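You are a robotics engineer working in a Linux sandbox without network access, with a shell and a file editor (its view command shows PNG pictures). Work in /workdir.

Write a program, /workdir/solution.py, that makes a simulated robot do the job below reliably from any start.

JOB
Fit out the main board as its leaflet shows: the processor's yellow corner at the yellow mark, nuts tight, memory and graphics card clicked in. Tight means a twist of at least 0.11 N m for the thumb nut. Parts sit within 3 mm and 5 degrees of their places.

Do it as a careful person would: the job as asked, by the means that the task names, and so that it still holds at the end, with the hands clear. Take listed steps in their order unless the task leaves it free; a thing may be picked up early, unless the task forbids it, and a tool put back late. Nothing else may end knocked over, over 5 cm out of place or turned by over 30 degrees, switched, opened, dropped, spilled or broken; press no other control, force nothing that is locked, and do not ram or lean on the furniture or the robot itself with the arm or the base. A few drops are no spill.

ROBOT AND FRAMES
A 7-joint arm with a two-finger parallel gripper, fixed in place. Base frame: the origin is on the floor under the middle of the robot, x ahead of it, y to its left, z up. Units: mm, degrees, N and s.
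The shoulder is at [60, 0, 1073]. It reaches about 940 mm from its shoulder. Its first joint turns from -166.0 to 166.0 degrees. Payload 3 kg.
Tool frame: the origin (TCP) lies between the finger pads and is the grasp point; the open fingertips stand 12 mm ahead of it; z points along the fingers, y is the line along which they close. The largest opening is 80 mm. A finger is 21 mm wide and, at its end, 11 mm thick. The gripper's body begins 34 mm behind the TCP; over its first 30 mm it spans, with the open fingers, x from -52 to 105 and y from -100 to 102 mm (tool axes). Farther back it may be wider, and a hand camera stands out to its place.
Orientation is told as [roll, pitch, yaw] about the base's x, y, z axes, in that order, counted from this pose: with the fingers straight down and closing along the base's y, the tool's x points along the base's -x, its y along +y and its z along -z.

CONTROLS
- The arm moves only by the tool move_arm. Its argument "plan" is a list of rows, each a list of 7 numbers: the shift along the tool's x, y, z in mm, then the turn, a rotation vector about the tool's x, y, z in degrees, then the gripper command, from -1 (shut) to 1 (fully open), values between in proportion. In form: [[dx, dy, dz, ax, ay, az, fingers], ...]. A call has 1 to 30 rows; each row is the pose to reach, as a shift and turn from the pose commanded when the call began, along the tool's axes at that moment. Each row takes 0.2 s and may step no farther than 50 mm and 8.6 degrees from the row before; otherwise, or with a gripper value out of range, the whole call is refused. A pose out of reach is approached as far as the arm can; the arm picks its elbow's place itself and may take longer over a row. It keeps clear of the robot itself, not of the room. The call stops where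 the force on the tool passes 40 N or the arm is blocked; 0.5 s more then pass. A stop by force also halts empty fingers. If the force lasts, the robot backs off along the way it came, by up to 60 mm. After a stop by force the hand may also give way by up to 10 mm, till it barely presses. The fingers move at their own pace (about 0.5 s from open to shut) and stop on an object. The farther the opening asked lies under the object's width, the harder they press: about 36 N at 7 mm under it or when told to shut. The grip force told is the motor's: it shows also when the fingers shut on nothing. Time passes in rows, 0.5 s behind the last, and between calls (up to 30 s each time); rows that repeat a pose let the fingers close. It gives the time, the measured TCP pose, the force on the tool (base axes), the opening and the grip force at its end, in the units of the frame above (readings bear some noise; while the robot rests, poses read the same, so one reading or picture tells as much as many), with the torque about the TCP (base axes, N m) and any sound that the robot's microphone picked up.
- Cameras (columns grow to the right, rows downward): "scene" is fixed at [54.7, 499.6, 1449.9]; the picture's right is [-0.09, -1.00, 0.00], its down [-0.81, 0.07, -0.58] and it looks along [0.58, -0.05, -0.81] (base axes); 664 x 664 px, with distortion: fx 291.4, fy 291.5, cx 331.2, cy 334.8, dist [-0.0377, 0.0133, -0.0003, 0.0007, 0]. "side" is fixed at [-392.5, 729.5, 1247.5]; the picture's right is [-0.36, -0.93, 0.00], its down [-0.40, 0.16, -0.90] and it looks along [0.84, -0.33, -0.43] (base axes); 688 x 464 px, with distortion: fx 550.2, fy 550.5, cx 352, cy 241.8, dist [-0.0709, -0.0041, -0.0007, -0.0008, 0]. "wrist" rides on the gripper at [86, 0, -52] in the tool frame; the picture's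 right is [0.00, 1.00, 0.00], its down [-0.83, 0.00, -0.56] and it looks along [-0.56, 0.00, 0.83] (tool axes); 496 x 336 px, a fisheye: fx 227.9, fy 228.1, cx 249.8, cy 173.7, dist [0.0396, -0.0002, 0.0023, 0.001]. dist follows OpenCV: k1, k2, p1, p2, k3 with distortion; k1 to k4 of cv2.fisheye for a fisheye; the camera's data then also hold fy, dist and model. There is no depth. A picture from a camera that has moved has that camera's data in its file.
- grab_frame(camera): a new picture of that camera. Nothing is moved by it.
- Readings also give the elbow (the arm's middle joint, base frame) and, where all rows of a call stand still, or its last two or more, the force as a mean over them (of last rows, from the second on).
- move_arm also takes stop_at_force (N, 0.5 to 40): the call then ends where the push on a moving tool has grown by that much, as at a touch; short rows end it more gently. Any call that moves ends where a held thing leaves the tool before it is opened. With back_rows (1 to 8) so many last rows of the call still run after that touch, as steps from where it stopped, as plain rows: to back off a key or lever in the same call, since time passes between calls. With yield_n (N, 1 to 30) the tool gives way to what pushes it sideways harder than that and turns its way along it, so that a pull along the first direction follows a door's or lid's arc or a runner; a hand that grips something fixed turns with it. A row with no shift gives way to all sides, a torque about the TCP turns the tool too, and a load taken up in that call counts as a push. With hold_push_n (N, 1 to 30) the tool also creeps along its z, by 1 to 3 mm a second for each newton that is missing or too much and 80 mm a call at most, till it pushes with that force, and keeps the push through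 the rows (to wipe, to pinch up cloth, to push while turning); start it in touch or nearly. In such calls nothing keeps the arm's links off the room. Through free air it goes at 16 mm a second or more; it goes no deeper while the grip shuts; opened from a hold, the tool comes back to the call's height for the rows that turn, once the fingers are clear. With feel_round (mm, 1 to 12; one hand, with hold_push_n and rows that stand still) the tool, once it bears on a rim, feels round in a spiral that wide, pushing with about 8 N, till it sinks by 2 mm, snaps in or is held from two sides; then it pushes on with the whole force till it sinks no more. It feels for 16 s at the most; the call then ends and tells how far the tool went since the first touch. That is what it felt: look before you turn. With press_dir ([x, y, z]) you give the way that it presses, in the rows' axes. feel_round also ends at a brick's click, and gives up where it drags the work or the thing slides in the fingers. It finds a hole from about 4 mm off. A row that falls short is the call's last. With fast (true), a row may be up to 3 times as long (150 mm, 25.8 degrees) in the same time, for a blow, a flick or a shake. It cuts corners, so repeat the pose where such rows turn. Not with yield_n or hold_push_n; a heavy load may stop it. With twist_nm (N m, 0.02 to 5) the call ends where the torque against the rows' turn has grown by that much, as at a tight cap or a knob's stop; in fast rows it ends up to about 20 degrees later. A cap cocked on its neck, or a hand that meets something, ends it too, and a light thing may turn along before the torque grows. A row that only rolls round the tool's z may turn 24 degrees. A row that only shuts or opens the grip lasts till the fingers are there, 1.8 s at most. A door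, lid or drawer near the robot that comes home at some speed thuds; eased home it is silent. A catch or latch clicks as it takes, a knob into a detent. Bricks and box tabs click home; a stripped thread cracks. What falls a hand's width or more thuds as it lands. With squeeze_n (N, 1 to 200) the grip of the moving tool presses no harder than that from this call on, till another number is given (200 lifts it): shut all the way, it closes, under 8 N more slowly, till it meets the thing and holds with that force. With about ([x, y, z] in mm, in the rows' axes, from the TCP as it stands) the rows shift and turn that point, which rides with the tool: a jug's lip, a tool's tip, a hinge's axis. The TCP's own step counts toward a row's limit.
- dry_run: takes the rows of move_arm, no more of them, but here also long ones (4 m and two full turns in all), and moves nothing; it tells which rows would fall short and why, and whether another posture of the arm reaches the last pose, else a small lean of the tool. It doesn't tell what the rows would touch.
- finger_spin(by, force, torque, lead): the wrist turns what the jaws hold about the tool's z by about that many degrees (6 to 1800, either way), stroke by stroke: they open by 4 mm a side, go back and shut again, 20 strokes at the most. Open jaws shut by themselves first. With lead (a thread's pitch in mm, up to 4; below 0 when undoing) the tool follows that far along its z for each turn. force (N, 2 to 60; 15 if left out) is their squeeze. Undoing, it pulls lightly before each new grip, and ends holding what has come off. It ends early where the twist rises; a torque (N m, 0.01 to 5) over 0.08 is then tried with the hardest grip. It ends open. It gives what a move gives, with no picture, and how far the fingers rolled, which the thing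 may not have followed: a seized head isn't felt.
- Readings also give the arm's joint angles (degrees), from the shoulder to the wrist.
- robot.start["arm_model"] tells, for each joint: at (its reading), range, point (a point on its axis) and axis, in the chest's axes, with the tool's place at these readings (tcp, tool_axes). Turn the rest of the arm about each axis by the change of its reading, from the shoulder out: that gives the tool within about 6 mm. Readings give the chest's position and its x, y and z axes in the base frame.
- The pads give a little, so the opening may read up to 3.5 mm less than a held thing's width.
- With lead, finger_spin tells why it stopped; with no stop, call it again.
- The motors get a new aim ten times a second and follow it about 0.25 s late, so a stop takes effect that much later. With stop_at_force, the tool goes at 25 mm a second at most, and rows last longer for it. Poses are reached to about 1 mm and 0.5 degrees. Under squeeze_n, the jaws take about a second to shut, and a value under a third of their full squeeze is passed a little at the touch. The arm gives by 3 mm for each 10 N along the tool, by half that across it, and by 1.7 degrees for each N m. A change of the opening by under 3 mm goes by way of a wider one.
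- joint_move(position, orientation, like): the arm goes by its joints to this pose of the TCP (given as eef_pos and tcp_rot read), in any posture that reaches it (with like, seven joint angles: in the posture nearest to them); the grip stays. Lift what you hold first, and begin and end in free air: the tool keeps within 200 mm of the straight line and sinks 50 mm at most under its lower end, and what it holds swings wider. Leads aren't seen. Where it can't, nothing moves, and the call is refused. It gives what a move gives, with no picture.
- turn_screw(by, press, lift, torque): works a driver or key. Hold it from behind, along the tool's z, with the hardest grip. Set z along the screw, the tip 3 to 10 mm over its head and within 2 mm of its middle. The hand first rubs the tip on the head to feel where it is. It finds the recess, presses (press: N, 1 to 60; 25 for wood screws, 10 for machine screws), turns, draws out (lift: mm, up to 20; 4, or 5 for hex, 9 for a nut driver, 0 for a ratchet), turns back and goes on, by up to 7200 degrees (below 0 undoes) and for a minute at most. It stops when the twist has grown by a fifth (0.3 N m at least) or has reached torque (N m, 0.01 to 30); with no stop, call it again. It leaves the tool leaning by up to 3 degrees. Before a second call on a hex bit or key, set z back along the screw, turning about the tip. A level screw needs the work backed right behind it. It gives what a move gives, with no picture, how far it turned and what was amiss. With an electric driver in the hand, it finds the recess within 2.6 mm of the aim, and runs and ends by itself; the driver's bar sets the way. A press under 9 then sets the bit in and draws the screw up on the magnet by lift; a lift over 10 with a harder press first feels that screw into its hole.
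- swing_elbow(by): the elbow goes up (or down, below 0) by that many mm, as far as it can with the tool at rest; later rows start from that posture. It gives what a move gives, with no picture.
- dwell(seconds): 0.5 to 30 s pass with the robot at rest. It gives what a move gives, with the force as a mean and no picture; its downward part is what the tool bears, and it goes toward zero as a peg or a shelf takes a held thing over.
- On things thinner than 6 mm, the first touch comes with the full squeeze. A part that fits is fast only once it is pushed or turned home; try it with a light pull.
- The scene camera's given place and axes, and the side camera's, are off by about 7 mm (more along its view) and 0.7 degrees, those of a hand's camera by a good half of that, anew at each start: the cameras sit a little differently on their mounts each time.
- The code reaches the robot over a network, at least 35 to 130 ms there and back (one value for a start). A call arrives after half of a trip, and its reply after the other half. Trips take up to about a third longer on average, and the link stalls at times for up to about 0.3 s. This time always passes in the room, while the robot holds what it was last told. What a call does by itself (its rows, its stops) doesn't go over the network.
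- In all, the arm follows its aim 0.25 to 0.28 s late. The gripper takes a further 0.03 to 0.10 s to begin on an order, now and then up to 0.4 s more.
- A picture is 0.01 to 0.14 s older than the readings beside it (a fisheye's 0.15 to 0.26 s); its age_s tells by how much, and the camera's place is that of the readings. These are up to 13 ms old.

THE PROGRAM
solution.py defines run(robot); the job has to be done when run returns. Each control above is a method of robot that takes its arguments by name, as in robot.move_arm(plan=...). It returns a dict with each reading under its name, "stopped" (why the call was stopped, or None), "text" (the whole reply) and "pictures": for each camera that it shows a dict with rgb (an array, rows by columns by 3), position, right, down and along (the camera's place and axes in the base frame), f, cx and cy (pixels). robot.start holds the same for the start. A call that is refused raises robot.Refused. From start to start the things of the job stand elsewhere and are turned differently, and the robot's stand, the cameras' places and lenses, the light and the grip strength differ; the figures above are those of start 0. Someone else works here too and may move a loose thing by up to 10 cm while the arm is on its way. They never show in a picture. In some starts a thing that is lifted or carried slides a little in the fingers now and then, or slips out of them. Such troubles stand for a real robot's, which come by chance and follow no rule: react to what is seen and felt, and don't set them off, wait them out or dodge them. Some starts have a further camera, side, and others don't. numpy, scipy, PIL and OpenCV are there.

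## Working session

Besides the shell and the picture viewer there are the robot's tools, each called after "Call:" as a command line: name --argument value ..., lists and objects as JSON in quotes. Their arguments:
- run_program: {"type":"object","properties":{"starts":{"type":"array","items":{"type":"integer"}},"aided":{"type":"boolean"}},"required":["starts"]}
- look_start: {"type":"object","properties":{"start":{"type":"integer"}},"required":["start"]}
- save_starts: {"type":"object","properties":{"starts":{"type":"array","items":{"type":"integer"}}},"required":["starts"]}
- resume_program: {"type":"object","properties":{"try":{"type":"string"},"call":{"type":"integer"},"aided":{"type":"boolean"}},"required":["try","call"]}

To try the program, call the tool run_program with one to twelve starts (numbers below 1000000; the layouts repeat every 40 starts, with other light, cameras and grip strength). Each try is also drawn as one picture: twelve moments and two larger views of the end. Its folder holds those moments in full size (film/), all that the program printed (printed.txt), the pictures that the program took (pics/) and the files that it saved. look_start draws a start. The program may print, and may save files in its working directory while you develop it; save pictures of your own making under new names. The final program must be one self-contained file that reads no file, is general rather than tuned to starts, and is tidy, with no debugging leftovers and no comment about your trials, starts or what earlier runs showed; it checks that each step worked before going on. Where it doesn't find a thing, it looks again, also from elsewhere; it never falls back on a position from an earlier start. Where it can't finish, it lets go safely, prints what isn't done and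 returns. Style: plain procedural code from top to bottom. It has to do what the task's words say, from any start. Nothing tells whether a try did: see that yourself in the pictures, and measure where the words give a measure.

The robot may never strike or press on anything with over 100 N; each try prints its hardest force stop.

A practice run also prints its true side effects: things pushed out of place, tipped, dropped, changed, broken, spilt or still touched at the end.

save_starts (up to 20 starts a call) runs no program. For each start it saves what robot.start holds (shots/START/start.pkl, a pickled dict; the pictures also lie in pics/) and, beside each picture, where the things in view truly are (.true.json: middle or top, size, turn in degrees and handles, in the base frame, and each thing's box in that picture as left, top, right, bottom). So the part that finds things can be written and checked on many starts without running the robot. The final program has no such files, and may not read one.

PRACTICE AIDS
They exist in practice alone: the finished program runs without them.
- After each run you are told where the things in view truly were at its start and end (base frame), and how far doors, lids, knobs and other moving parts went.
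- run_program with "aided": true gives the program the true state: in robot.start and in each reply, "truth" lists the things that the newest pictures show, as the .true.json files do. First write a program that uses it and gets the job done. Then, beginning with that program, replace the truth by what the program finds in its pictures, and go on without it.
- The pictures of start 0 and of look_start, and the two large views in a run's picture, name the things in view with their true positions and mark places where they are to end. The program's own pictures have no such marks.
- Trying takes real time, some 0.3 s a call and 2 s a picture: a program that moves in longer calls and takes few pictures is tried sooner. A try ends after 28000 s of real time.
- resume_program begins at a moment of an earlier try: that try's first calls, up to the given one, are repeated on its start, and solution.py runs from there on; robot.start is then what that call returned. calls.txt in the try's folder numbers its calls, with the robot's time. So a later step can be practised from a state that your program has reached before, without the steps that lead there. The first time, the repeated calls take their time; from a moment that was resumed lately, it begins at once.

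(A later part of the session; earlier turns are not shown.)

```bash
cd /workdir; cat > tab.py <<'E'
import json,pickle,glob,numpy as np
for i in range(40):
    s=pickle.load(open(f'shots/{i}/start.pkl','rb'))
    th={}
    for c in ('scene','wrist','side'):
        try: t=json.load(open(f'shots/{i}/pics/000_{c}.true.json'))['things']
        except: continue
        for x in t:
            if x['name'] in('main board','processor','water block','thumb nut','memory stick','graphics card'):
                th[(x['name'],tuple(x['centre']))]=x
    f=lambda n:' '.join('(%d,%d,%d|%d,t%d)'%(*x['centre'],x['yaw'],x['tilt']) for k,x in th.items() if k[0]==n)
    print(i,list(s['pictures']),'eef',s['eef_pos'],s['tcp_rot'],'sh',s['chest position'],'cam',s['pictures']['scene']['position'],s['pictures']['scene']['f'],s['pictures']['wrist']['f'])
    print('   B',f('main board'),'P',f('processor'),'W',f('water block'),'G',f('graphics card'),'M',f('memory stick'))
    print('   N',f('thumb nut'))
E
python3 tab.py
```

```text
0 ['scene', 'wrist', 'side'] eef [436.4, 212.2, 1060.1] [0.0, 0.0, 0.0] sh [0.2, 0.1, 1072.9] cam [  54.7  499.6 1449.9] 291.4 227.9
   B (537,375,765|55,t0) P (334,490,760|-45,t0) W (438,598,766|124,t8) G (459,701,805|-45,t0) M (304,684,769|-45,t2) (339,648,769|-45,t2)
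   N (249,601,762|-124,t0) (129,627,753|-144,t0) (226,521,753|-116,t0) (247,476,753|-78,t0)
1 ['scene', 'wrist', 'side'] eef [217.4, 369.8, 1088.9] [0.0, 0.0, 0.0] sh [-0.1, 0.0, 1073.0] cam [  53.5  648.3 1449.5] 352.7 227.9
   B (525,299,765|-58,t0) P (306,414,760|-46,t0) W (383,448,762|44,t4) G (362,563,789|47,t58) M (281,607,769|-46,t2) (315,572,769|-46,t6)
   N (55,562,753|110,t0) (92,538,753|-68,t0) (238,374,753|-33,t0) (212,401,753|25,t180)
2 ['scene', 'wrist', 'side'] eef [413.3, 142.5, 1060.7] [0.0, 0.0, 0.0] sh [0.0, -0.0, 1073.1] cam [  54.7  646.4 1291. ] 315.9 227.9
   B (664,430,765|144,t0) P (449,531,760|-46,t0) W (525,624,767|-46,t0) G (579,739,805|-46,t0) M (423,725,769|-46,t2) (457,688,769|-46,t2)
   N (379,639,762|49,t0) (264,662,753|49,t0) (427,615,762|-71,t0) (362,509,753|-120,t180)
3 ['scene', 'wrist', 'side'] eef [347.6, 414.5, 1070.8] [0.0, 0.0, 0.0] sh [0.2, 0.0, 1073.0] cam [  54.6  499.7 1289.8] 252.9 227.9
   B (525,453,765|113,t0) P (228,525,760|-45,t0) W (322,605,766|-87,t9) G (353,737,805|-45,t0) M (198,719,769|-45,t2) (233,684,769|-45,t2)
   N (164,779,753|-48,t0) (76,667,753|-36,t0) (150,549,762|-167,t0) (186,556,762|-45,t0)
4 ['scene', 'wrist', 'side'] eef [282.0, 404.2, 1053.9] [0.0, 0.0, 0.0] sh [-0.0, -0.0, 1073.0] cam [ 222.5  646.4 1289.8] 316.5 227.9
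   B (629,423,765|6,t0) P (341,491,760|-48,t0) W (453,588,766|143,t9) G (477,695,805|-48,t0) M (321,685,769|-48,t2) (354,648,769|-48,t2)
   N (172,535,753|28,t0) (220,616,762|-131,t0) (329,571,762|178,t0) (264,464,753|-165,t0)
5 ['scene', 'wrist', 'side'] eef [455.0, 298.5, 1044.4] [0.0, 0.0, 0.0] sh [0.2, -0.0, 1072.9] cam [  53.9  648.  1449.7] 317.5 227.9
   B (580,494,765|53,t0) P (293,569,760|-45,t0) W (405,617,762|150,t3) G (418,780,805|-45,t0) M (262,763,769|-45,t2) (297,728,769|-45,t2)
   N (148,677,762|105,t0) (183,774,753|-31,t0) (292,641,762|-23,t0) (218,594,762|140,t0)
6 ['scene', 'wrist', 'side'] eef [-13.4, 375.1, 1071.7] [0.0, 0.0, 0.0] sh [0.2, 0.0, 1073.0] cam [ 398.   646.7 1449.4] 285.5 227.9
   B (627,443,765|43,t0) P (280,549,760|-49,t0) W (433,573,758|141,t10) G (421,750,805|-49,t0) M (265,744,769|-49,t2) (297,706,769|-49,t2)
   N (185,624,762|128,t0) (195,527,753|-157,t0) (260,629,762|-141,t0) (304,649,762|160,t0)
7 ['scene', 'wrist', 'side'] eef [169.7, 439.7, 1095.3] [0.0, 0.0, 0.0] sh [0.2, -0.0, 1073.1] cam [ 222.2  646.2 1447.3] 305.9 227.9
   B (666,351,765|-72,t0) P (417,462,760|-41,t0) W (525,535,762|136,t4) G (528,681,805|-41,t0) M (374,653,769|-41,t2) (411,620,769|-41,t2)
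   N (215,570,753|-94,t0) (242,646,753|-27,t0) (328,540,762|-176,t0) (379,531,762|-119,t0)
8 ['scene', 'wrist', 'side'] eef [503.8, 240.9, 1016.7] [0.0, 0.0, 0.0] sh [0.2, 0.1, 1072.8] cam [ 225.4  646.  1291.7] 317.1 227.9
   B (734,-28,765|91,t0) P (613,189,760|-92,t0) W (733,200,767|-92,t0) G (852,242,805|-92,t0) M (734,343,769|-92,t2) (732,293,769|-92,t2)
   N (708,412,753|-90,t0) (590,293,762|167,t0) (610,251,762|134,t0) (663,261,762|-54,t0)
9 ['scene', 'wrist', 'side'] eef [506.8, 232.1, 1008.3] [0.0, 0.0, 0.0] sh [0.1, 0.1, 1073.0] cam [  54.4  500.3 1289.7] 269.7 227.9
   B (511,386,765|-67,t0) P (220,485,760|-46,t0) W (338,563,764|-57,t8) G (348,694,805|-46,t0) M (193,679,769|-46,t2) (227,643,769|-46,t2)
   N (88,566,762|-154,t0) (46,589,753|-176,t0) (139,553,762|115,t0) (178,517,762|-46,t0)
10 ['scene', 'wrist', 'side'] eef [210.1, 334.4, 1083.6] [0.0, 0.0, 0.0] sh [0.1, -0.1, 1073.0] cam [  54.5  648.  1450. ] 307.3 227.9
   B (706,397,765|-35,t0) P (422,448,760|-44,t0) W (521,528,766|147,t9) G (544,661,805|-44,t0) M (389,642,769|-44,t2) (425,607,769|-44,t2)
   N (236,571,753|126,t0) (248,525,753|-43,t0) (354,547,762|-143,t0) (366,484,762|-54,t0)
11 ['scene', 'wrist', 'side'] eef [418.6, -245.5, 994.9] [0.0, 0.0, 0.0] sh [-0.1, -0.2, 1073.2] cam [ 223.4  643.9 1292.3] 310.6 227.9
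   B (687,-174,765|-95,t0) P (533,60,760|-90,t0) W (637,22,762|81,t3) G (771,121,805|-90,t0) M (648,219,769|-90,t2) (648,169,769|-90,t2)
   N (566,270,753|117,t0) (502,280,753|-8,t0) (547,137,762|177,t0) (478,106,753|52,t0)
12 ['scene', 'wrist', 'side'] eef [390.7, 400.7, 1048.1] [0.0, 0.0, 0.0] sh [-0.1, -0.1, 1072.8] cam [  55.8  649.9 1290.8] 291.0 227.9
   B (678,387,765|-48,t0) P (441,455,760|-45,t0) W (499,549,767|121,t0) G (565,666,805|-45,t0) M (410,648,769|-45,t2) (445,613,769|-45,t2)
   N (225,601,753|-19,t0) (281,624,753|43,t0) (345,673,753|171,t0) (415,520,762|-160,t0)
13 ['scene', 'wrist', 'side'] eef [488.9, 243.5, 1030.0] [0.0, 0.0, 0.0] sh [0.0, 0.1, 1073.1] cam [  52.1  646.  1449.7] 308.2 227.9
   B (675,378,765|-150,t0) P (393,531,760|-48,t0) W (531,554,759|43,t12) G (530,734,805|-48,t0) M (373,726,769|-48,t2) (407,689,769|-48,t2)
   N (253,554,753|-102,t0) (294,594,762|-132,t0) (334,467,753|143,t0) (402,610,762|-142,t0)
14 ['scene', 'wrist', 'side'] eef [434.3, 216.2, 1049.3] [0.0, 0.0, 0.0] sh [0.1, -0.2, 1073.1] cam [  55.2  647.9 1450.7] 313.5 227.9
   B (587,380,765|-105,t0) P (321,479,760|-46,t0) W (441,555,764|119,t7) G (457,679,805|-46,t0) M (292,673,769|-46,t2) (327,637,769|-46,t2)
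   N (184,511,753|-145,t0) (258,575,762|-1,t0) (248,419,753|-112,t0) (297,563,762|-114,t0)
15 ['scene', 'wrist', 'side'] eef [156.4, 497.4, 995.3] [0.0, 0.0, 0.0] sh [-0.1, -0.1, 1072.8] cam [ 220.9  646.3 1289.3] 259.2 227.9
   B (703,359,765|-78,t0) P (471,459,760|-44,t0) W (543,556,767|-44,t0) G (592,672,805|-44,t0) M (437,652,769|-44,t2) (472,617,769|-44,t2)
   N (408,543,762|-124,t0) (321,498,753|-174,t180) (410,493,762|84,t0) (378,447,753|13,t0)
16 ['scene', 'wrist', 'side'] eef [271.3, 305.8, 993.8] [0.0, 0.0, 0.0] sh [-0.1, 0.2, 1073.0] cam [  54.1  647.3 1290.1] 333.0 227.9
   B (717,459,765|-119,t0) P (444,517,760|-43,t0) W (550,619,766|137,t10) G (560,734,805|-43,t0) M (405,709,769|-43,t2) (442,676,769|-43,t2)
   N (307,772,753|125,t0) (325,580,762|37,t0) (416,586,762|-134,t0) (368,511,748|138,t90)
17 ['scene', 'wrist', 'side'] eef [181.0, 446.4, 1039.7] [0.0, 0.0, 0.0] sh [-0.0, -0.0, 1073.0] cam [ 220.8  646.8 1288.6] 309.2 227.9
   B (564,284,765|-35,t0) P (351,417,760|-50,t0) W (433,505,767|-50,t0) G (494,616,805|-50,t0) M (338,612,769|-50,t2) (370,574,769|-50,t2)
   N (267,462,762|41,t0) (221,456,753|-151,t0) (343,315,753|-61,t0) (311,452,762|-50,t0)
18 ['scene', 'wrist', 'side'] eef [185.2, 351.8, 996.3] [0.0, 0.0, 0.0] sh [0.1, 0.1, 1073.0] cam [  52.5  646.4 1449.7] 259.9 227.9
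   B (613,318,765|-58,t0) P (405,419,760|-45,t0) W (497,508,767|12,t0) G (530,631,805|-45,t0) M (374,613,769|-45,t2) (410,577,769|-45,t2)
   N (310,629,753|-19,t0) (223,564,753|-144,t0) (272,472,753|161,t0) (362,494,762|-134,t0)
19 ['scene', 'wrist', 'side'] eef [347.1, 439.2, 1031.8] [0.0, 0.0, 0.0] sh [-0.1, -0.1, 1072.8] cam [ 399.5  646.5 1289.2] 319.5 227.9
   B (636,368,765|-45,t0) P (374,438,760|-46,t0) W (479,502,764|8,t7) G (502,647,805|-46,t0) M (346,632,769|-46,t2) (381,596,769|-46,t2)
   N (144,601,753|134,t0) (269,650,753|-83,t0) (304,523,762|7,t0) (321,447,762|129,t0)
20 ['scene', 'wrist', 'side'] eef [162.3, 363.3, 1005.1] [0.0, 0.0, 0.0] sh [-0.1, -0.1, 1073.0] cam [ 220.6  646.7 1289.2] 289.4 227.9
   B (482,377,765|-142,t0) P (316,505,760|-46,t0) W (416,608,767|164,t8) G (445,714,805|-46,t0) M (289,699,769|-46,t2) (324,663,769|-46,t2)
   N (238,624,762|57,t0) (141,552,753|40,t0) (223,577,762|56,t0) (247,542,762|-83,t0)
21 ['scene', 'wrist', 'side'] eef [421.6, 368.0, 1040.7] [0.0, 0.0, 0.0] sh [0.1, 0.0, 1073.0] cam [  55.1  647.7 1290.7] 264.5 227.9
   B (612,391,765|-49,t0) P (405,490,760|-45,t0) W (496,545,764|124,t8) G (530,701,805|-45,t0) M (374,684,769|-45,t2) (410,648,769|-45,t2)
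   N (305,600,762|-116,t0) (180,637,753|-164,t0) (337,547,762|-45,t0) (314,512,753|-155,t0)
22 ['scene', 'wrist', 'side'] eef [134.2, 436.5, 1083.0] [0.0, 0.0, 0.0] sh [-0.2, 0.1, 1073.0] cam [  53.2  646.6 1289.8] 265.7 227.9
   B (548,537,765|-134,t0) P (299,566,760|-39,t0) W (346,639,765|-128,t9) G (402,789,805|-39,t0) M (249,756,769|-39,t2) (287,724,769|-39,t2)
   N (163,782,753|57,t0) (101,708,753|-65,t0) (114,633,753|149,t0) (170,574,753|7,t0)
23 ['scene', 'wrist', 'side'] eef [438.1, 208.4, 1081.1] [0.0, 0.0, 0.0] sh [-0.1, 0.1, 1072.9] cam [  55.9  648.2 1291.3] 305.1 227.9
   B (682,441,765|43,t0) P (382,457,760|-42,t0) W (465,567,767|-62,t0) G (496,674,805|-42,t0) M (342,649,769|-42,t2) (379,615,769|-42,t2)
   N (204,591,753|140,t0) (221,505,753|170,t0) (277,483,753|118,t0) (374,524,762|174,t0)
24 ['scene', 'wrist', 'side'] eef [544.8, 67.1, 1016.0] [0.0, 0.0, 0.0] sh [0.1, -0.1, 1073.0] cam [ 223.3  646.2 1290.1] 244.6 227.9
   B (571,282,765|-46,t0) P (299,384,760|-45,t0) W (441,423,759|-164,t10) G (424,595,805|-45,t0) M (268,577,769|-45,t2) (304,542,769|-45,t2)
   N (275,670,753|-51,t0) (220,613,753|-151,t0) (297,495,762|68,t0) (216,480,762|141,t0)
25 ['scene', 'wrist', 'side'] eef [-41.8, 449.3, 1041.7] [0.0, 0.0, 0.0] sh [-0.1, 0.1, 1073.0] cam [ 397.3  499.8 1448.8] 229.6 227.9
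   B (508,414,765|-37,t0) P (249,449,760|-45,t0) W (323,545,767|-45,t0) G (374,661,805|-45,t0) M (218,643,769|-45,t2) (254,608,769|-45,t2)
   N (120,663,753|155,t0) (92,616,753|42,t0) (104,504,753|72,t0) (232,498,762|174,t0)
26 ['scene', 'wrist', 'side'] eef [-27.9, 409.8, 1045.5] [0.0, 0.0, 0.0] sh [-0.1, -0.0, 1073.0] cam [ 398.1  647.3 1449. ] 305.6 227.9
   B (641,488,765|-149,t0) P (370,525,760|-45,t0) W (444,621,767|-45,t0) G (494,737,805|-45,t0) M (339,719,769|-45,t2) (374,684,769|-45,t2)
   N (349,799,753|72,t0) (271,730,753|172,t0) (288,555,762|-85,t0) (252,563,753|-45,t0)
27 ['scene', 'wrist', 'side'] eef [358.6, 326.7, 1066.3] [0.0, 0.0, 0.0] sh [0.1, -0.0, 1073.0] cam [  54.8  498.8 1290.1] 278.6 227.9
   B (541,309,765|-69,t0) P (334,419,760|-45,t0) W (406,553,766|134,t10) G (459,631,805|-45,t0) M (304,613,769|-45,t2) (339,577,769|-45,t2)
   N (170,561,753|74,t0) (119,544,753|171,t0) (191,454,753|131,t0) (245,435,753|-154,t0)
28 ['scene', 'wrist', 'side'] eef [56.7, 511.1, 1075.4] [0.0, 0.0, 0.0] sh [0.1, 0.0, 1073.0] cam [ 222.8 -643.1 1453.3] 317.6 227.9
   B (723,344,765|57,t0) P (442,443,760|-45,t0) W (561,504,762|-23,t3) G (566,655,805|-45,t0) M (411,637,769|-45,t2) (446,601,769|-45,t2)
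   N (240,517,753|-60,t0) (340,618,753|-133,t0) (391,524,762|129,t0) (421,507,762|-66,t0)
29 ['scene', 'wrist', 'side'] eef [50.3, 389.9, 1040.7] [0.0, 0.0, 0.0] sh [0.2, -0.1, 1073.1] cam [ 220.7  645.  1450.2] 282.4 227.9
   B (726,351,765|-172,t0) P (483,450,760|-43,t0) W (526,528,765|-133,t9) G (599,666,805|-43,t0) M (444,642,769|-43,t2) (481,609,769|-43,t2)
   N (291,593,753|81,t0) (424,585,762|43,t0) (408,481,762|174,t0) (408,401,753|-124,t0)
30 ['scene', 'wrist', 'side'] eef [419.8, 222.7, 1066.7] [0.0, 0.0, 0.0] sh [0.0, 0.1, 1072.8] cam [  50.2 -492.7 1453. ] 274.7 227.9
   B (655,367,765|119,t0) P (422,475,760|-43,t0) W (492,574,767|-43,t0) G (537,692,805|-43,t0) M (383,667,769|-43,t2) (419,633,769|-43,t2)
   N (249,501,753|58,t0) (395,561,762|-159,t0) (359,428,753|50,t0) (412,530,762|-101,t0)
31 ['scene', 'wrist', 'side'] eef [189.6, 489.5, 1016.5] [0.0, 0.0, 0.0] sh [0.0, 0.0, 1073.0] cam [ 398.1  498.5 1288.8] 271.2 227.9
   B (556,423,765|-67,t0) P (310,554,760|-37,t0) W (388,651,767|150,t0) G (403,781,805|-37,t0) M (252,741,769|-37,t2) (292,711,769|-37,t2)
   N (139,586,753|34,t0) (160,656,762|-141,t0) (279,582,762|-123,t0) (272,640,762|-103,t0)
32 ['scene', 'wrist', 'side'] eef [-2.5, 485.4, 1086.1] [0.0, 0.0, 0.0] sh [-0.2, 0.1, 1073.1] cam [ 398.   647.4 1449.1] 299.8 227.9
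   B (523,359,765|75,t0) P (337,501,760|-44,t0) W (409,597,767|-44,t0) G (458,714,805|-44,t0) M (303,694,769|-44,t2) (338,659,769|-44,t2)
   N (239,594,762|-130,t0) (120,637,753|9,t0) (289,569,762|-46,t0) (233,502,753|-106,t0)
33 ['scene', 'wrist', 'side'] eef [518.5, 91.2, 1008.8] [0.0, 0.0, 0.0] sh [0.1, 0.0, 1072.9] cam [ 223.8  498.2 1289.5] 245.2 227.9
   B (563,262,765|1,t0) P (308,386,760|-47,t0) W (385,479,767|-47,t0) G (439,593,805|-47,t0) M (283,580,769|-47,t2) (317,544,769|-47,t2)
   N (203,462,762|62,t0) (182,575,753|45,t0) (234,433,762|48,t0) (257,459,762|51,t0)
34 ['scene', 'wrist', 'side'] eef [212.8, 345.8, 1062.2] [0.0, 0.0, 0.0] sh [0.1, 0.1, 1073.0] cam [ 221.3  496.8 1289.2] 242.2 227.9
   B (625,374,765|-50,t0) P (433,488,760|-41,t0) W (554,577,762|-37,t3) G (542,707,805|-41,t0) M (388,678,769|-41,t2) (426,646,769|-41,t2)
   N (218,617,753|-57,t0) (252,641,753|-101,t0) (401,568,762|-23,t0) (292,669,753|32,t0)
35 ['scene', 'wrist', 'side'] eef [415.0, 283.8, 1081.1] [0.0, 0.0, 0.0] sh [0.1, 0.1, 1073.0] cam [  55.   647.7 1290.5] 243.4 227.9
   B (579,548,765|39,t0) P (299,596,760|-45,t0) W (429,674,762|149,t3) G (424,807,805|-45,t0) M (268,790,769|-45,t2) (304,754,769|-45,t2)
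   N (190,811,753|129,t0) (123,713,753|-79,t0) (237,590,753|43,t0) (279,654,762|145,t0)
36 ['scene', 'wrist', 'side'] eef [179.1, 413.9, 1100.8] [0.0, 0.0, 0.0] sh [0.1, 0.1, 1073.1] cam [ 220.3  647.5 1448.9] 305.9 227.9
   B (680,324,765|47,t0) P (392,523,760|-42,t0) W (502,501,755|109,t6) G (507,739,805|-42,t0) M (353,715,769|-42,t2) (390,681,769|-42,t2)
   N (311,602,762|-49,t0) (291,518,753|169,t0) (302,567,762|-132,t0) (353,601,762|-50,t0)
37 ['scene', 'wrist', 'side'] eef [394.0, 115.6, 1092.6] [0.0, 0.0, 0.0] sh [0.1, -0.2, 1073.0] cam [  54.4  647.2 1450.3] 296.6 227.9
   B (617,308,765|172,t0) P (354,435,760|-44,t0) W (464,517,765|-83,t7) G (474,649,805|-44,t0) M (319,628,769|-44,t2) (355,593,769|-44,t2)
   N (215,552,762|-45,t0) (219,466,753|69,t0) (341,505,762|132,t0) (249,437,753|159,t0)
38 ['scene', 'wrist', 'side'] eef [363.1, 425.9, 1014.4] [0.0, 0.0, 0.0] sh [-0.1, 0.1, 1073.1] cam [  54.4  648.6 1289.3] 312.2 227.9
   B (457,367,765|-127,t0) P (248,506,760|-48,t0) W (369,617,764|-107,t6) G (483,762,758|-56,t90) M (228,701,769|-48,t2) (261,664,769|-48,t2)
   N (93,661,753|164,t180) (159,593,762|-48,t0) (124,562,748|-47,t90) (207,539,762|-48,t0)
39 ['scene', 'wrist', 'side'] eef [384.9, 406.3, 1071.8] [0.0, 0.0, 0.0] sh [0.0, -0.1, 1073.1] cam [  55.6  498.9 1290.8] 305.5 227.9
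   B (612,373,765|122,t0) P (334,419,760|-45,t0) W (436,486,764|-50,t8) G (459,631,805|-45,t0) M (304,613,769|-45,t2) (339,577,769|-45,t2)
   N (228,627,753|-131,t0) (228,527,762|-13,t0) (211,468,753|-166,t0) (305,501,762|-129,t0)
```

```bash
mkdir -p /workdir/dev; cd /workdir; cat > dev/base.py <<'E'
import numpy as np, cv2, pickle, time
from scipy.spatial.transform import Rotation as Rot
R0=np.diag([-1.,1,-1])
def rpy2R(r): return Rot.from_euler('xyz',r,degrees=True).as_matrix()@R0
def R2rpy(R): return Rot.from_matrix(R@R0).as_euler('xyz',degrees=True)
class S: pass
def note(r):
    S.r=r; S.p=np.array(r['eef_pos']); S.R=rpy2R(r['tcp_rot']); return r
def goto(robot,p,R,g=1.0,step=45,astep=8,hold=1,**kw):
    p=np.array(p,float)
    for it in range(6):
        d=S.R.T@(p-S.p); w=Rot.from_matrix(S.R.T@R).as_rotvec(degrees=True)
        n=max(1,int(np.ceil(max(np.linalg.norm(d)/step,np.linalg.norm(w)/astep))))
        rows=[[*(d*k/n),*(w*k/n),g] for k in range(1,min(n,28)+1)]
        rows+= [rows[-1]]*hold
        r=note(robot.move_arm(plan=[[float(x) for x in q] for q in rows],**kw))
        if r['stopped']: print('STOP',r['stopped'])
        if n<=28 or r['stopped']: return r
CAM=np.array([86.,0,-52]); 
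def viewpose(target,dist,az,el):
    # camera looks along azimuth az, el degrees below level
    R=rpy2R([0,0,0]); R=Rot.from_euler('z',az,degrees=True).as_matrix()@Rot.from_euler('y',el-55.85,degrees=True).as_matrix()@R
    al=R@np.array([-0.5614,0,0.8275])
    return np.array(target)-al*dist-R@CAM,R
E
cat dev/base.py > solution.py; cat >> solution.py <<'E'
def run(robot):
    import os
    print(os.getcwd(), os.listdir('.'), [m for m in dir(robot) if not m.startswith('_')])
    note(robot.start)
    print(robot.start.get('truth'))
    B=np.array([537,375,760.])
    views=[(B,260,45,80),(B,190,55,85),(B,170,55,56),((600,690,900),260,45,45),((560,730,900),200,45,45),((640,650,900),200,45,45),((330,580,760),300,45,80),((334,490,760),140,45,60),((438,598,766),170,45,60),((320,660,769),180,45,60)]
    for t,d,az,el in views:
        p,R=viewpose(t,d,az,el)
        t0=time.time()
        r=goto(robot,p,R)
        print(p,R2rpy(R),r['text'],list(r['pictures']),time.time()-t0)
        t0=time.time()
        r=robot.grab_frame(camera='wrist')
        print(list(r),time.time()-t0)
E
python3 - <<'E'
exec(open('/workdir/dev/base.py').read())
B=np.array([537,375,760.])
for v in [(B,260,45,80),(B,190,55,85),(B,170,55,56),((600,690,900),260,45,45),((560,730,900),200,45,45),((640,650,900),200,45,45),((330,580,760),300,45,80),((334,490,760),140,45,60),((438,598,766),170,45,60),((320,660,769),180,45,60)]:
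    p,R=viewpose(*v); print(p.round(),R2rpy(R).round(),(R@[0,0,1]).round(2))
E
```

```text
[546. 384. 933.] [-0. 24. 45.] [-0.29 -0.29 -0.91]
[556. 402. 862.] [-0. 29. 55.] [-0.28 -0.4  -0.87]
[532. 367. 849.] [ 0.  0. 55.] [-0. -0. -1.]
[ 537.  627. 1049.] [ -0. -11.  45.] [ 0.13  0.13 -0.98]
[ 527.  697. 1007.] [ -0. -11.  45.] [ 0.13  0.13 -0.98]
[ 607.  617. 1007.] [ -0. -11.  45.] [ 0.13  0.13 -0.98]
[334. 584. 973.] [-0. 24. 45.] [-0.29 -0.29 -0.91]
[342. 498. 823.] [-0.  4. 45.] [-0.05 -0.05 -1.  ]
[436. 596. 855.] [-0.  4. 45.] [-0.05 -0.05 -1.  ]
[314. 654. 867.] [-0.  4. 45.] [-0.05 -0.05 -1.  ]
```

```bash
cd /workdir; cat > dev/geo.py <<'E'
import numpy as np, cv2, json
def cam(f):
    c=json.load(open(f)); return c
def KD(c):
    return np.array([[c['f'],0,c['cx']],[0,c['fy'],c['cy']],[0,0,1.]]),np.array(c['dist'],float)
def rays(c,uv):
    K,D=KD(c); uv=np.array(uv,float).reshape(-1,1,2)
    n=(cv2.fisheye.undistortPoints(uv,K,D) if c['model']=='fisheye' else cv2.undistortPoints(uv,K,D)).reshape(-1,2)
    d=n[:,:1]*np.array(c['right'])+n[:,1:]*np.array(c['down'])+np.array(c['along'])
    return d/np.linalg.norm(d,axis=1,keepdims=True)
def tri(obs):
    A=np.zeros((3,3));b=np.zeros(3)
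    for c,uv in obs:
        d=rays(c,uv)[0]; M=np.eye(3)-np.outer(d,d); A+=M; b+=M@np.array(c['position'])
    return np.linalg.solve(A,b)
E
python3 - <<'E'
exec(open('/workdir/dev/geo.py').read())
a=cam('/workdir/shots/0/pics/000_side.json');b=cam('/workdir/shots/0/pics/000_scene.json')
for u,v in [((54,143),(150,262)),((192,96),(268,184)),((258,209),(313,268))]: print(tri([(a,u),(b,v)]))
E
```

```text
[ 619.84047116  875.43437749 1003.62688694]
[ 948.11493244  610.45947879 1004.20834914]
[867.4219276  491.26581007 732.29701639]
```

```bash
cd /workdir; cat dev/base.py > solution.py; cat >> solution.py <<'E'
def run(robot):
    import os
    print(os.getcwd(), os.listdir('.'), [m for m in dir(robot) if not m.startswith('_')])
    note(robot.start)
    print(robot.start.get('truth'))
    B=np.array([537,375,760.])
    views=[(B,260,45,80),(B,190,55,85),(B,170,55,56),(B,260,45,60),((744,683,880),260,51,40),((690,760,910),170,51,38),((820,660,910),170,51,38),((790,620,820),170,51,45),((660,705,820),180,51,45),((330,580,760),300,45,80),((334,490,760),140,45,60),((438,598,766),170,45,60),((320,660,769),180,45,60),((320,660,769),300,45,60)]
    for t,d,az,el in views:
        p,R=viewpose(t,d,az,el)
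        t0=time.time()
        r=goto(robot,p,R)
        print(p,R2rpy(R),r['text'],list(r['pictures']),time.time()-t0)
        t0=time.time()
        r=robot.grab_frame(camera='wrist')
        print(list(r),time.time()-t0)
E
python3 - <<'E'
exec(open('/workdir/dev/base.py').read())
B=np.array([537,375,760.])
for v in [((744,683,880),260,51,40),((690,760,910),170,51,38),((820,660,910),170,51,38),((790,620,820),170,51,45),((660,705,820),180,51,45)]:
    p,R=viewpose(*v); print(p.round(),R2rpy(R).round(),(R@[0,0,1]).round(2), (p-[744,683,872])@np.array([-.545,-.673,.5]))
E
```

```text
[ 680.  604. 1021.] [  0. -16.  51.] [ 0.17  0.21 -0.96] 162.82774216954525
[667. 732. 992.] [  0. -18.  51.] [ 0.19  0.24 -0.95] 68.68443726911974
[797. 632. 992.] [  0. -18.  51.] [ 0.19  0.24 -0.95] 65.13443726911973
[774. 600. 905.] [  0. -11.  51.] [ 0.12  0.15 -0.98] 56.46807435312201
[639. 679. 912.] [  0. -11.  51.] [ 0.12  0.15 -0.98] 79.77197390175797
```

Call:
run_program --starts '[0]' --aided true

```text
start 0: the program ran to its end; ended at 22 s after 28 calls; force stops 0; side effects: none; picture: runs/003_start0/film.png
truly, at the start (base frame, mm): main board middle [537.0, 375.0, 765.0], turned 55.0 degrees; processor middle [334.0, 490.0, 760.0], turned -45.0 degrees; water block middle [438.0, 598.0, 766.0], turned 124.0 degrees; thumb nut middle [249.0, 601.0, 762.0], turned -124.0 degrees; thumb nut middle [129.0, 627.0, 753.0], turned -144.0 degrees; thumb nut middle [226.0, 521.0, 753.0], turned -116.0 degrees; thumb nut middle [247.0, 476.0, 753.0], turned -78.0 degrees; memory stick middle [304.0, 684.0, 769.0], turned -45.0 degrees; memory stick middle [339.0, 648.0, 769.0], turned -45.0 degrees; graphics card middle [459.0, 701.0, 805.0],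 turned -45.0 degrees; keycap middle [662.0, 163.0, 746.0], turned -50.0 degrees; keycap middle [701.0, 202.0, 746.0], turned -39.0 degrees; keycap middle [699.0, 126.0, 746.0], turned -42.0 degrees; keycap middle [740.0, 240.0, 746.0], turned -50.0 degrees; keycap middle [738.0, 165.0, 746.0], turned -45.0 degrees
truly, at the end (base frame, mm): main board middle [537.0, 375.0, 765.0], turned 55.0 degrees; processor middle [334.0, 490.0, 760.0], turned -45.0 degrees; water block middle [438.0, 598.0, 766.0], turned 124.0 degrees; thumb nut middle [249.0, 601.0, 762.0], turned -124.0 degrees; thumb nut middle [129.0, 627.0, 753.0], turned -144.0 degrees; thumb nut middle [226.0, 521.0, 753.0], turned -116.0 degrees; thumb nut middle [247.0, 476.0, 753.0], turned -78.0 degrees; memory stick middle [304.0, 684.0, 769.0], turned -45.0 degrees; memory stick middle [339.0, 648.0, 769.0], turned -45.0 degrees; graphics card middle [459.0, 701.0, 805.0], turned -45.0 degrees; parts holder middle [377.0, 617.0, 759.0], turned -45.0 degrees; arcade stick case middle [108.0, 829.0, 786.0], turned -45.0 degrees; glue stick middle [431.0, 877.0, 788.0], turned -45.0 degrees; cotton bud pot middle [488.0, 955.0, 787.0], turned -45.0 degrees
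, 0.0001, -0.0001], [-0.0001, 1.0, 0.0], [0.0001, 0.0, 1.0]] [] 1.076267957687378
['stopped', 'text', 'taken', 'truth', 'pictures'] 1.4024040699005127
[342.48901058 498.48901058 823.14677438] [-3.18055468e-15  4.15000000e+00  4.50000000e+01] time: 17.2
eef_pos: [343.7, 500.7, 826.2]
tcp_rot: [0.1, 4.0, 44.9]
contact_force: [0.0, -0.2, -0.1]
moment: [-0.01, -0.01, 0.01]
width: 79.9
gripper_force: 0.1
joint angles: [53.6, 28.1, 6.7, 118.6, -3.3, 37.4, 17.3]
elbow: [183.6, 183.6, 1313.7]
joints allow a turn about the tool's z of: [140.0, -260.0]
chest position: [0.2, -0.0, 1072.9]
chest axes: [[1.0, 0.0, 0.0], [0.0, 1.0, 0.0], [0.0, 0.0, 1.0]] [] 0.7600750923156738
['stopped', 'text', 'taken', 'truth', 'pictures'] 1.5642728805541992
[435.88148354 595.88148354 855.12550278] [-3.18055468e-15  4.15000000e+00  4.50000000e+01] time: 18.8
eef_pos: [435.5, 594.2, 851.9]
tcp_rot: [0.1, 4.1, 44.9]
contact_force: [0.3, 0.2, -0.4]
moment: [-0.04, -0.01, 0.01]
width: 79.9
gripper_force: 0.1
joint angles: [52.8, 44.4, 5.9, 84.8, -3.9, 55.1, 14.7]
elbow: [223.8, 225.4, 1240.8]
joints allow a turn about the tool's z of: [120.0, -240.0]
chest position: [0.2, 0.1, 1072.9]
chest axes: [[1.0, 0.0, 0.0], [0.0, 1.0, 0.0], [0.0, 0.0, 1.0]] [] 0.769059419631958
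['stopped', 'text', 'taken', 'truth', 'pictures'] 1.281468391418457
[314.34564119 654.34564119 866.78507891] [-3.18055468e-15  4.15000000e+00  4.50000000e+01] time: 20.5
eef_pos: [311.9, 656.9, 866.5]
tcp_rot: [0.1, 4.1, 45.3]
contact_force: [-1.3, 0.4, 1.0]
moment: [0.0, -0.01, 0.03]
width: 79.9
gripper_force: 0.0
joint angles: [63.4, 43.0, 6.6, 85.0, -3.4, 56.0, 25.1]
elbow: [175.6, 251.5, 1247.6]
joints allow a turn about the tool's z of: [110.0, -260.0]
chest position: [0.2, 0.1, 1072.9]
chest axes: [[1.0, 0.0001, 0.0], [-0.0001, 1.0, 0.0], [0.0, 0.0, 1.0]] [] 0.7323355674743652
['stopped', 'text', 'taken', 'truth', 'pictures'] 1.2443437576293945
[271.91553302 611.91553302 970.69999249] [-3.18055468e-15  4.15000000e+00  4.50000000e+01] time: 22.0
eef_pos: [273.7, 609.9, 972.5]
tcp_rot: [-0.1, 4.2, 44.7]
contact_force: [0.5, 0.5, 0.1]
moment: [0.0, -0.01, -0.02]
width: 79.9
gripper_force: 0.2
joint angles: [62.8, 24.7, 8.5, 98.8, -2.0, 60.6, 27.1]
elbow: [143.4, 190.2, 1327.2]
joints allow a turn about the tool's z of: [100.0, -260.0]
chest position: [0.1, 0.1, 1072.9]
chest axes: [[1.0, 0.0, 0.0], [0.0, 1.0, 0.0], [0.0, 0.0, 1.0]] [] 0.7092142105102539
['stopped', 'text', 'taken', 'truth', 'pictures'] 1.2185444831848145
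```

```bash
cd /workdir; ls -R runs/003_start0 | head -80; head -c 3000 runs/003_start0/printed.txt; cat runs/003_start0/calls.txt | cut -c1-200 | head; grep -E "eef_pos|time:" runs/003_start0/printed.txt | cut -c1-150
```

```text
runs/003_start0:
calls.txt
film
film.png
pics
printed.txt
solution.py

runs/003_start0/film:
00_0s.png
01_0s.png
02_5s.png
03_5s.png
04_5s.png
05_11s.png
06_11s.png
07_17s.png
08_17s.png
09_17s.png
10_22s.png
11_22s.png

runs/003_start0/pics:
000_scene.json
000_scene.png
000_side.json
000_side.png
000_wrist.json
000_wrist.png
002_wrist.json
002_wrist.png
004_wrist.json
004_wrist.png
007_wrist.json
007_wrist.png
009_wrist.json
009_wrist.png
011_wrist.json
011_wrist.png
013_wrist.json
013_wrist.png
016_wrist.json
016_wrist.png
018_wrist.json
018_wrist.png
020_wrist.json
020_wrist.png
022_wrist.json
022_wrist.png
025_wrist.json
025_wrist.png
027_wrist.json
027_wrist.png
029_wrist.json
029_wrist.png
031_wrist.json
031_wrist.png
/workdir/runs/003_start0 ['.link', 'solution.py', 'printed.txt', 'pics'] ['Refused', 'start']
[{'name': 'main board', 'centre': [537.0, 375.0, 765.0], 'size': [225.0, 225.0, 50.0], 'yaw': 55.0, 'tilt': 0, 'foot_top_z': [740.0, 790.0]}, {'name': 'processor', 'centre': [334.0, 490.0, 760.0], 'size': [40.0, 40.0, 4.0], 'yaw': -45.0, 'tilt': 0, 'foot_top_z': [758.0, 762.0]}, {'name': 'water block', 'centre': [438.0, 598.0, 766.0], 'size': [93.0, 93.0, 24.0], 'yaw': 124.0, 'tilt': 8, 'foot_top_z': [746.0, 786.0]}, {'name': 'thumb nut', 'centre': [249.0, 601.0, 762.0], 'size': [16.0, 16.0, 26.0], 'yaw': -124.0, 'tilt': 0, 'foot_top_z': [749.0, 775.0]}, {'name': 'thumb nut', 'centre': [129.0, 627.0, 753.0], 'size': [16.0, 16.0, 26.0], 'yaw': -144.0, 'tilt': 0, 'foot_top_z': [740.0, 766.0]}, {'name': 'thumb nut', 'centre': [226.0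, 521.0, 753.0], 'size': [16.0, 16.0, 26.0], 'yaw': -116.0, 'tilt': 0, 'foot_top_z': [740.0, 766.0]}, {'name': 'thumb nut', 'centre': [247.0, 476.0, 753.0], 'size': [16.0, 16.0, 26.0], 'yaw': -78.0, 'tilt': 0, 'foot_top_z': [740.0, 766.0]}, {'name': 'memory stick', 'centre': [304.0, 684.0, 769.0], 'size': [7.0, 133.0, 41.0], 'yaw': -45.0, 'tilt': 2, 'foot_top_z': [749.0, 790.0]}, {'name': 'memory stick', 'centre': [339.0, 648.0, 769.0], 'size': [7.0, 133.0, 41.0], 'yaw': -45.0, 'tilt': 2, 'foot_top_z': [749.0, 790.0]}, {'name': 'graphics card', 'centre': [459.0, 701.0, 805.0], 'size': [172.0, 37.0, 112.0], 'yaw': -45.0, 'tilt': 0, 'foot_top_z': [749.0, 861.0]}, {'name': 'keycap', 'centre': [662.0, 163.0, 746.0], 'size': [18.0, 18.0, 12.0], 'yaw': -50.0, 'tilt': 0, 'foot_top_z': [740.0, 751.0]}, {'name': 'keycap', 'centre': [701.0, 202.0, 746.0], 'size': [18.0, 18.0, 12.0], 'yaw': -39.0, 'tilt': 0, 'foot_top_z': [740.0, 751.0]}, {'name': 'keycap', 'centre': [699.0, 126.0, 746.0], 'size': [18.0, 18.0, 12.0], 'yaw': -42.0, 'tilt': 0, 'foot_top_z': [740.0, 751.0]}, {'name': 'keycap', 'centre': [740.0, 240.0, 746.0], 'size': [18.0, 18.0, 12.0], 'yaw': -50.0, 'tilt': 0, 'foot_top_z': [740.0, 751.0]}, {'name': 'keycap', 'centre': [738.0, 165.0, 746.0], 'size': [18.0, 18.0, 12.0], 'yaw': -45.0, 'tilt': 0, 'foot_top_z': [740.0, 751.0]}]
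[545.50879533 383.50879533 933.40358878] [-3.18055468e-15  2.41500000e+01  4.50000000e+01] time: 2.2
eef_pos: [545.3, 382.0, 930.1]
tcp_rot: [0.0, 24.2, 45.0]
contact_force: [0.0, 0.8, -0.3]
moment: [0.0, 0.01, 0.04]
width: 79.9
gripper_force: 0.1
joint angles: [33.6, 35.6, 6.8, 85.7, -6.0, 83.2, -2.9]
elbow: [262.0, 148.9, 1280.9]
joints allow a turn about the tool's z of: [130.0, -220.0]
chest position: [0.2, 0.2, 1072.9]
chest axes: [[1.0, 0.0001, 0.0], [-0.0001, 1.0, 0.0], [0.0, 0.0, 1.0]] [] 0.5414743423461914
['stopped', 'text', 'taken', 'truth', 'pictures'] 1.3614256381988525
[556.04632653 402.20097327 861.96435004] [-3.18055468e-15  2.91500000e+01  5.50000000e+01] time: 3.5
eef_pos: [554.9, 403.1, 864.3]
tcp_rot: [0.1, 29.3, 55.1]
contact_force: [0.5, -0.4, -0.1]
moment: [0.03, -0.04, -0.01]
width:1 2.2 s move_arm
2 2.3 s grab_frame
3 3.5 s move_arm
4 3.5 s grab_frame
5 5.1 s move_arm
6 5.2 s grab_frame
7 6.5 s move_arm
8 6.5 s grab_frame
9 9.1 s move_arm
10 9.1 s grab_frame
[545.50879533 383.50879533 933.40358878] [-3.18055468e-15  2.41500000e+01  4.50000000e+01] time: 2.2
eef_pos: [545.3, 382.0, 930.1]
[556.04632653 402.20097327 861.96435004] [-3.18055468e-15  2.91500000e+01  5.50000000e+01] time: 3.5
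eef_pos: [554.9, 403.1, 864.3]
[531.71976011 367.45903593 848.69940471] [3.18055468e-15 1.50000000e-01 5.50000000e+01] time: 5.1
eef_pos: [533.8, 368.3, 849.1]
[503.05890241 341.05890241 927.06168796] [-3.18055468e-15  4.15000000e+00  4.50000000e+01] time: 6.5
eef_pos: [501.3, 340.6, 926.1]
[ 679.65597287  603.54174386 1020.56968201] [ 3.18055468e-15 -1.58500000e+01  5.10000000e+01] time: 9.1
eef_pos: [668.2, 587.4, 1013.2]
[667.2407061  731.89461268 991.51339285] [  0.   -17.85  51.  ] time: 9.9
eef_pos: [668.2, 587.9, 1013.4]
[797.2407061  631.89461268 991.51339285] [  0.   -17.85  51.  ] time: 11.0
eef_pos: [668.3, 587.9, 1013.3]
[773.66200891 599.82426126 905.31319407] [  0.   -10.85  51.  ] time: 11.9
eef_pos: [669.1, 587.7, 1011.5]
[639.21188701 679.32881838 912.38349418] [  0.   -10.85  51.  ] time: 12.8
eef_pos: [666.9, 590.3, 1006.7]
[333.59546801 583.59546801 972.79394756] [-3.18055468e-15  2.41500000e+01  4.50000000e+01] time: 15.5
eef_pos: [332.8, 579.1, 974.3]
[342.48901058 498.48901058 823.14677438] [-3.18055468e-15  4.15000000e+00  4.50000000e+01] time: 17.2
eef_pos: [343.7, 500.7, 826.2]
[435.88148354 595.88148354 855.12550278] [-3.18055468e-15  4.15000000e+00  4.50000000e+01] time: 18.8
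eef_pos: [435.5, 594.2, 851.9]
[314.34564119 654.34564119 866.78507891] [-3.18055468e-15  4.15000000e+00  4.50000000e+01] time: 20.5
eef_pos: [311.9, 656.9, 866.5]
[271.91553302 611.91553302 970.69999249] [-3.18055468e-15  4.15000000e+00  4.50000000e+01] time: 22.0
eef_pos: [273.7, 609.9, 972.5]
```

```bash
cd /workdir; cat > dev/mont.py <<'E'
import sys,cv2,numpy as np
def mont(files,cols,scale,out='/tmp/m.png',crop=None):
    ims=[]
    for f in files:
        im=cv2.imread(f) if isinstance(f,str) else f
        if crop: im=im[crop[1]:crop[3],crop[0]:crop[2]]
        im=cv2.resize(im,None,fx=scale,fy=scale,interpolation=cv2.INTER_CUBIC if scale>=1 else cv2.INTER_AREA)
        if isinstance(f,str): cv2.putText(im,f.split('/')[-1][:-4],(4,14),0,0.5,(0,255,255),1)
        ims.append(im)
    H=max(i.shape[0] for i in ims);W=max(i.shape[1] for i in ims)
    ims=[np.pad(i,((0,H-i.shape[0]),(0,W-i.shape[1]),(0,0))) for i in ims]
    while len(ims)%cols: ims.append(ims[0]*0)
    cv2.imwrite(out,np.vstack([np.hstack(ims[i:i+cols]) for i in range(0,len(ims),cols)]))
if __name__=='__main__':
    mont(sys.argv[3:],int(sys.argv[1]),float(sys.argv[2]))
E
cd runs/003_start0/pics; python3 /workdir/dev/mont.py 2 2 004_wrist.png 007_wrist.png 011_wrist.png 022_wrist.png; cp /tmp/m.png /tmp/m2.png;  python3 /workdir/dev/mont.py 2 2 025_wrist.png 027_wrist.png 029_wrist.png 031_wrist.png
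```

```text
(no output)
```

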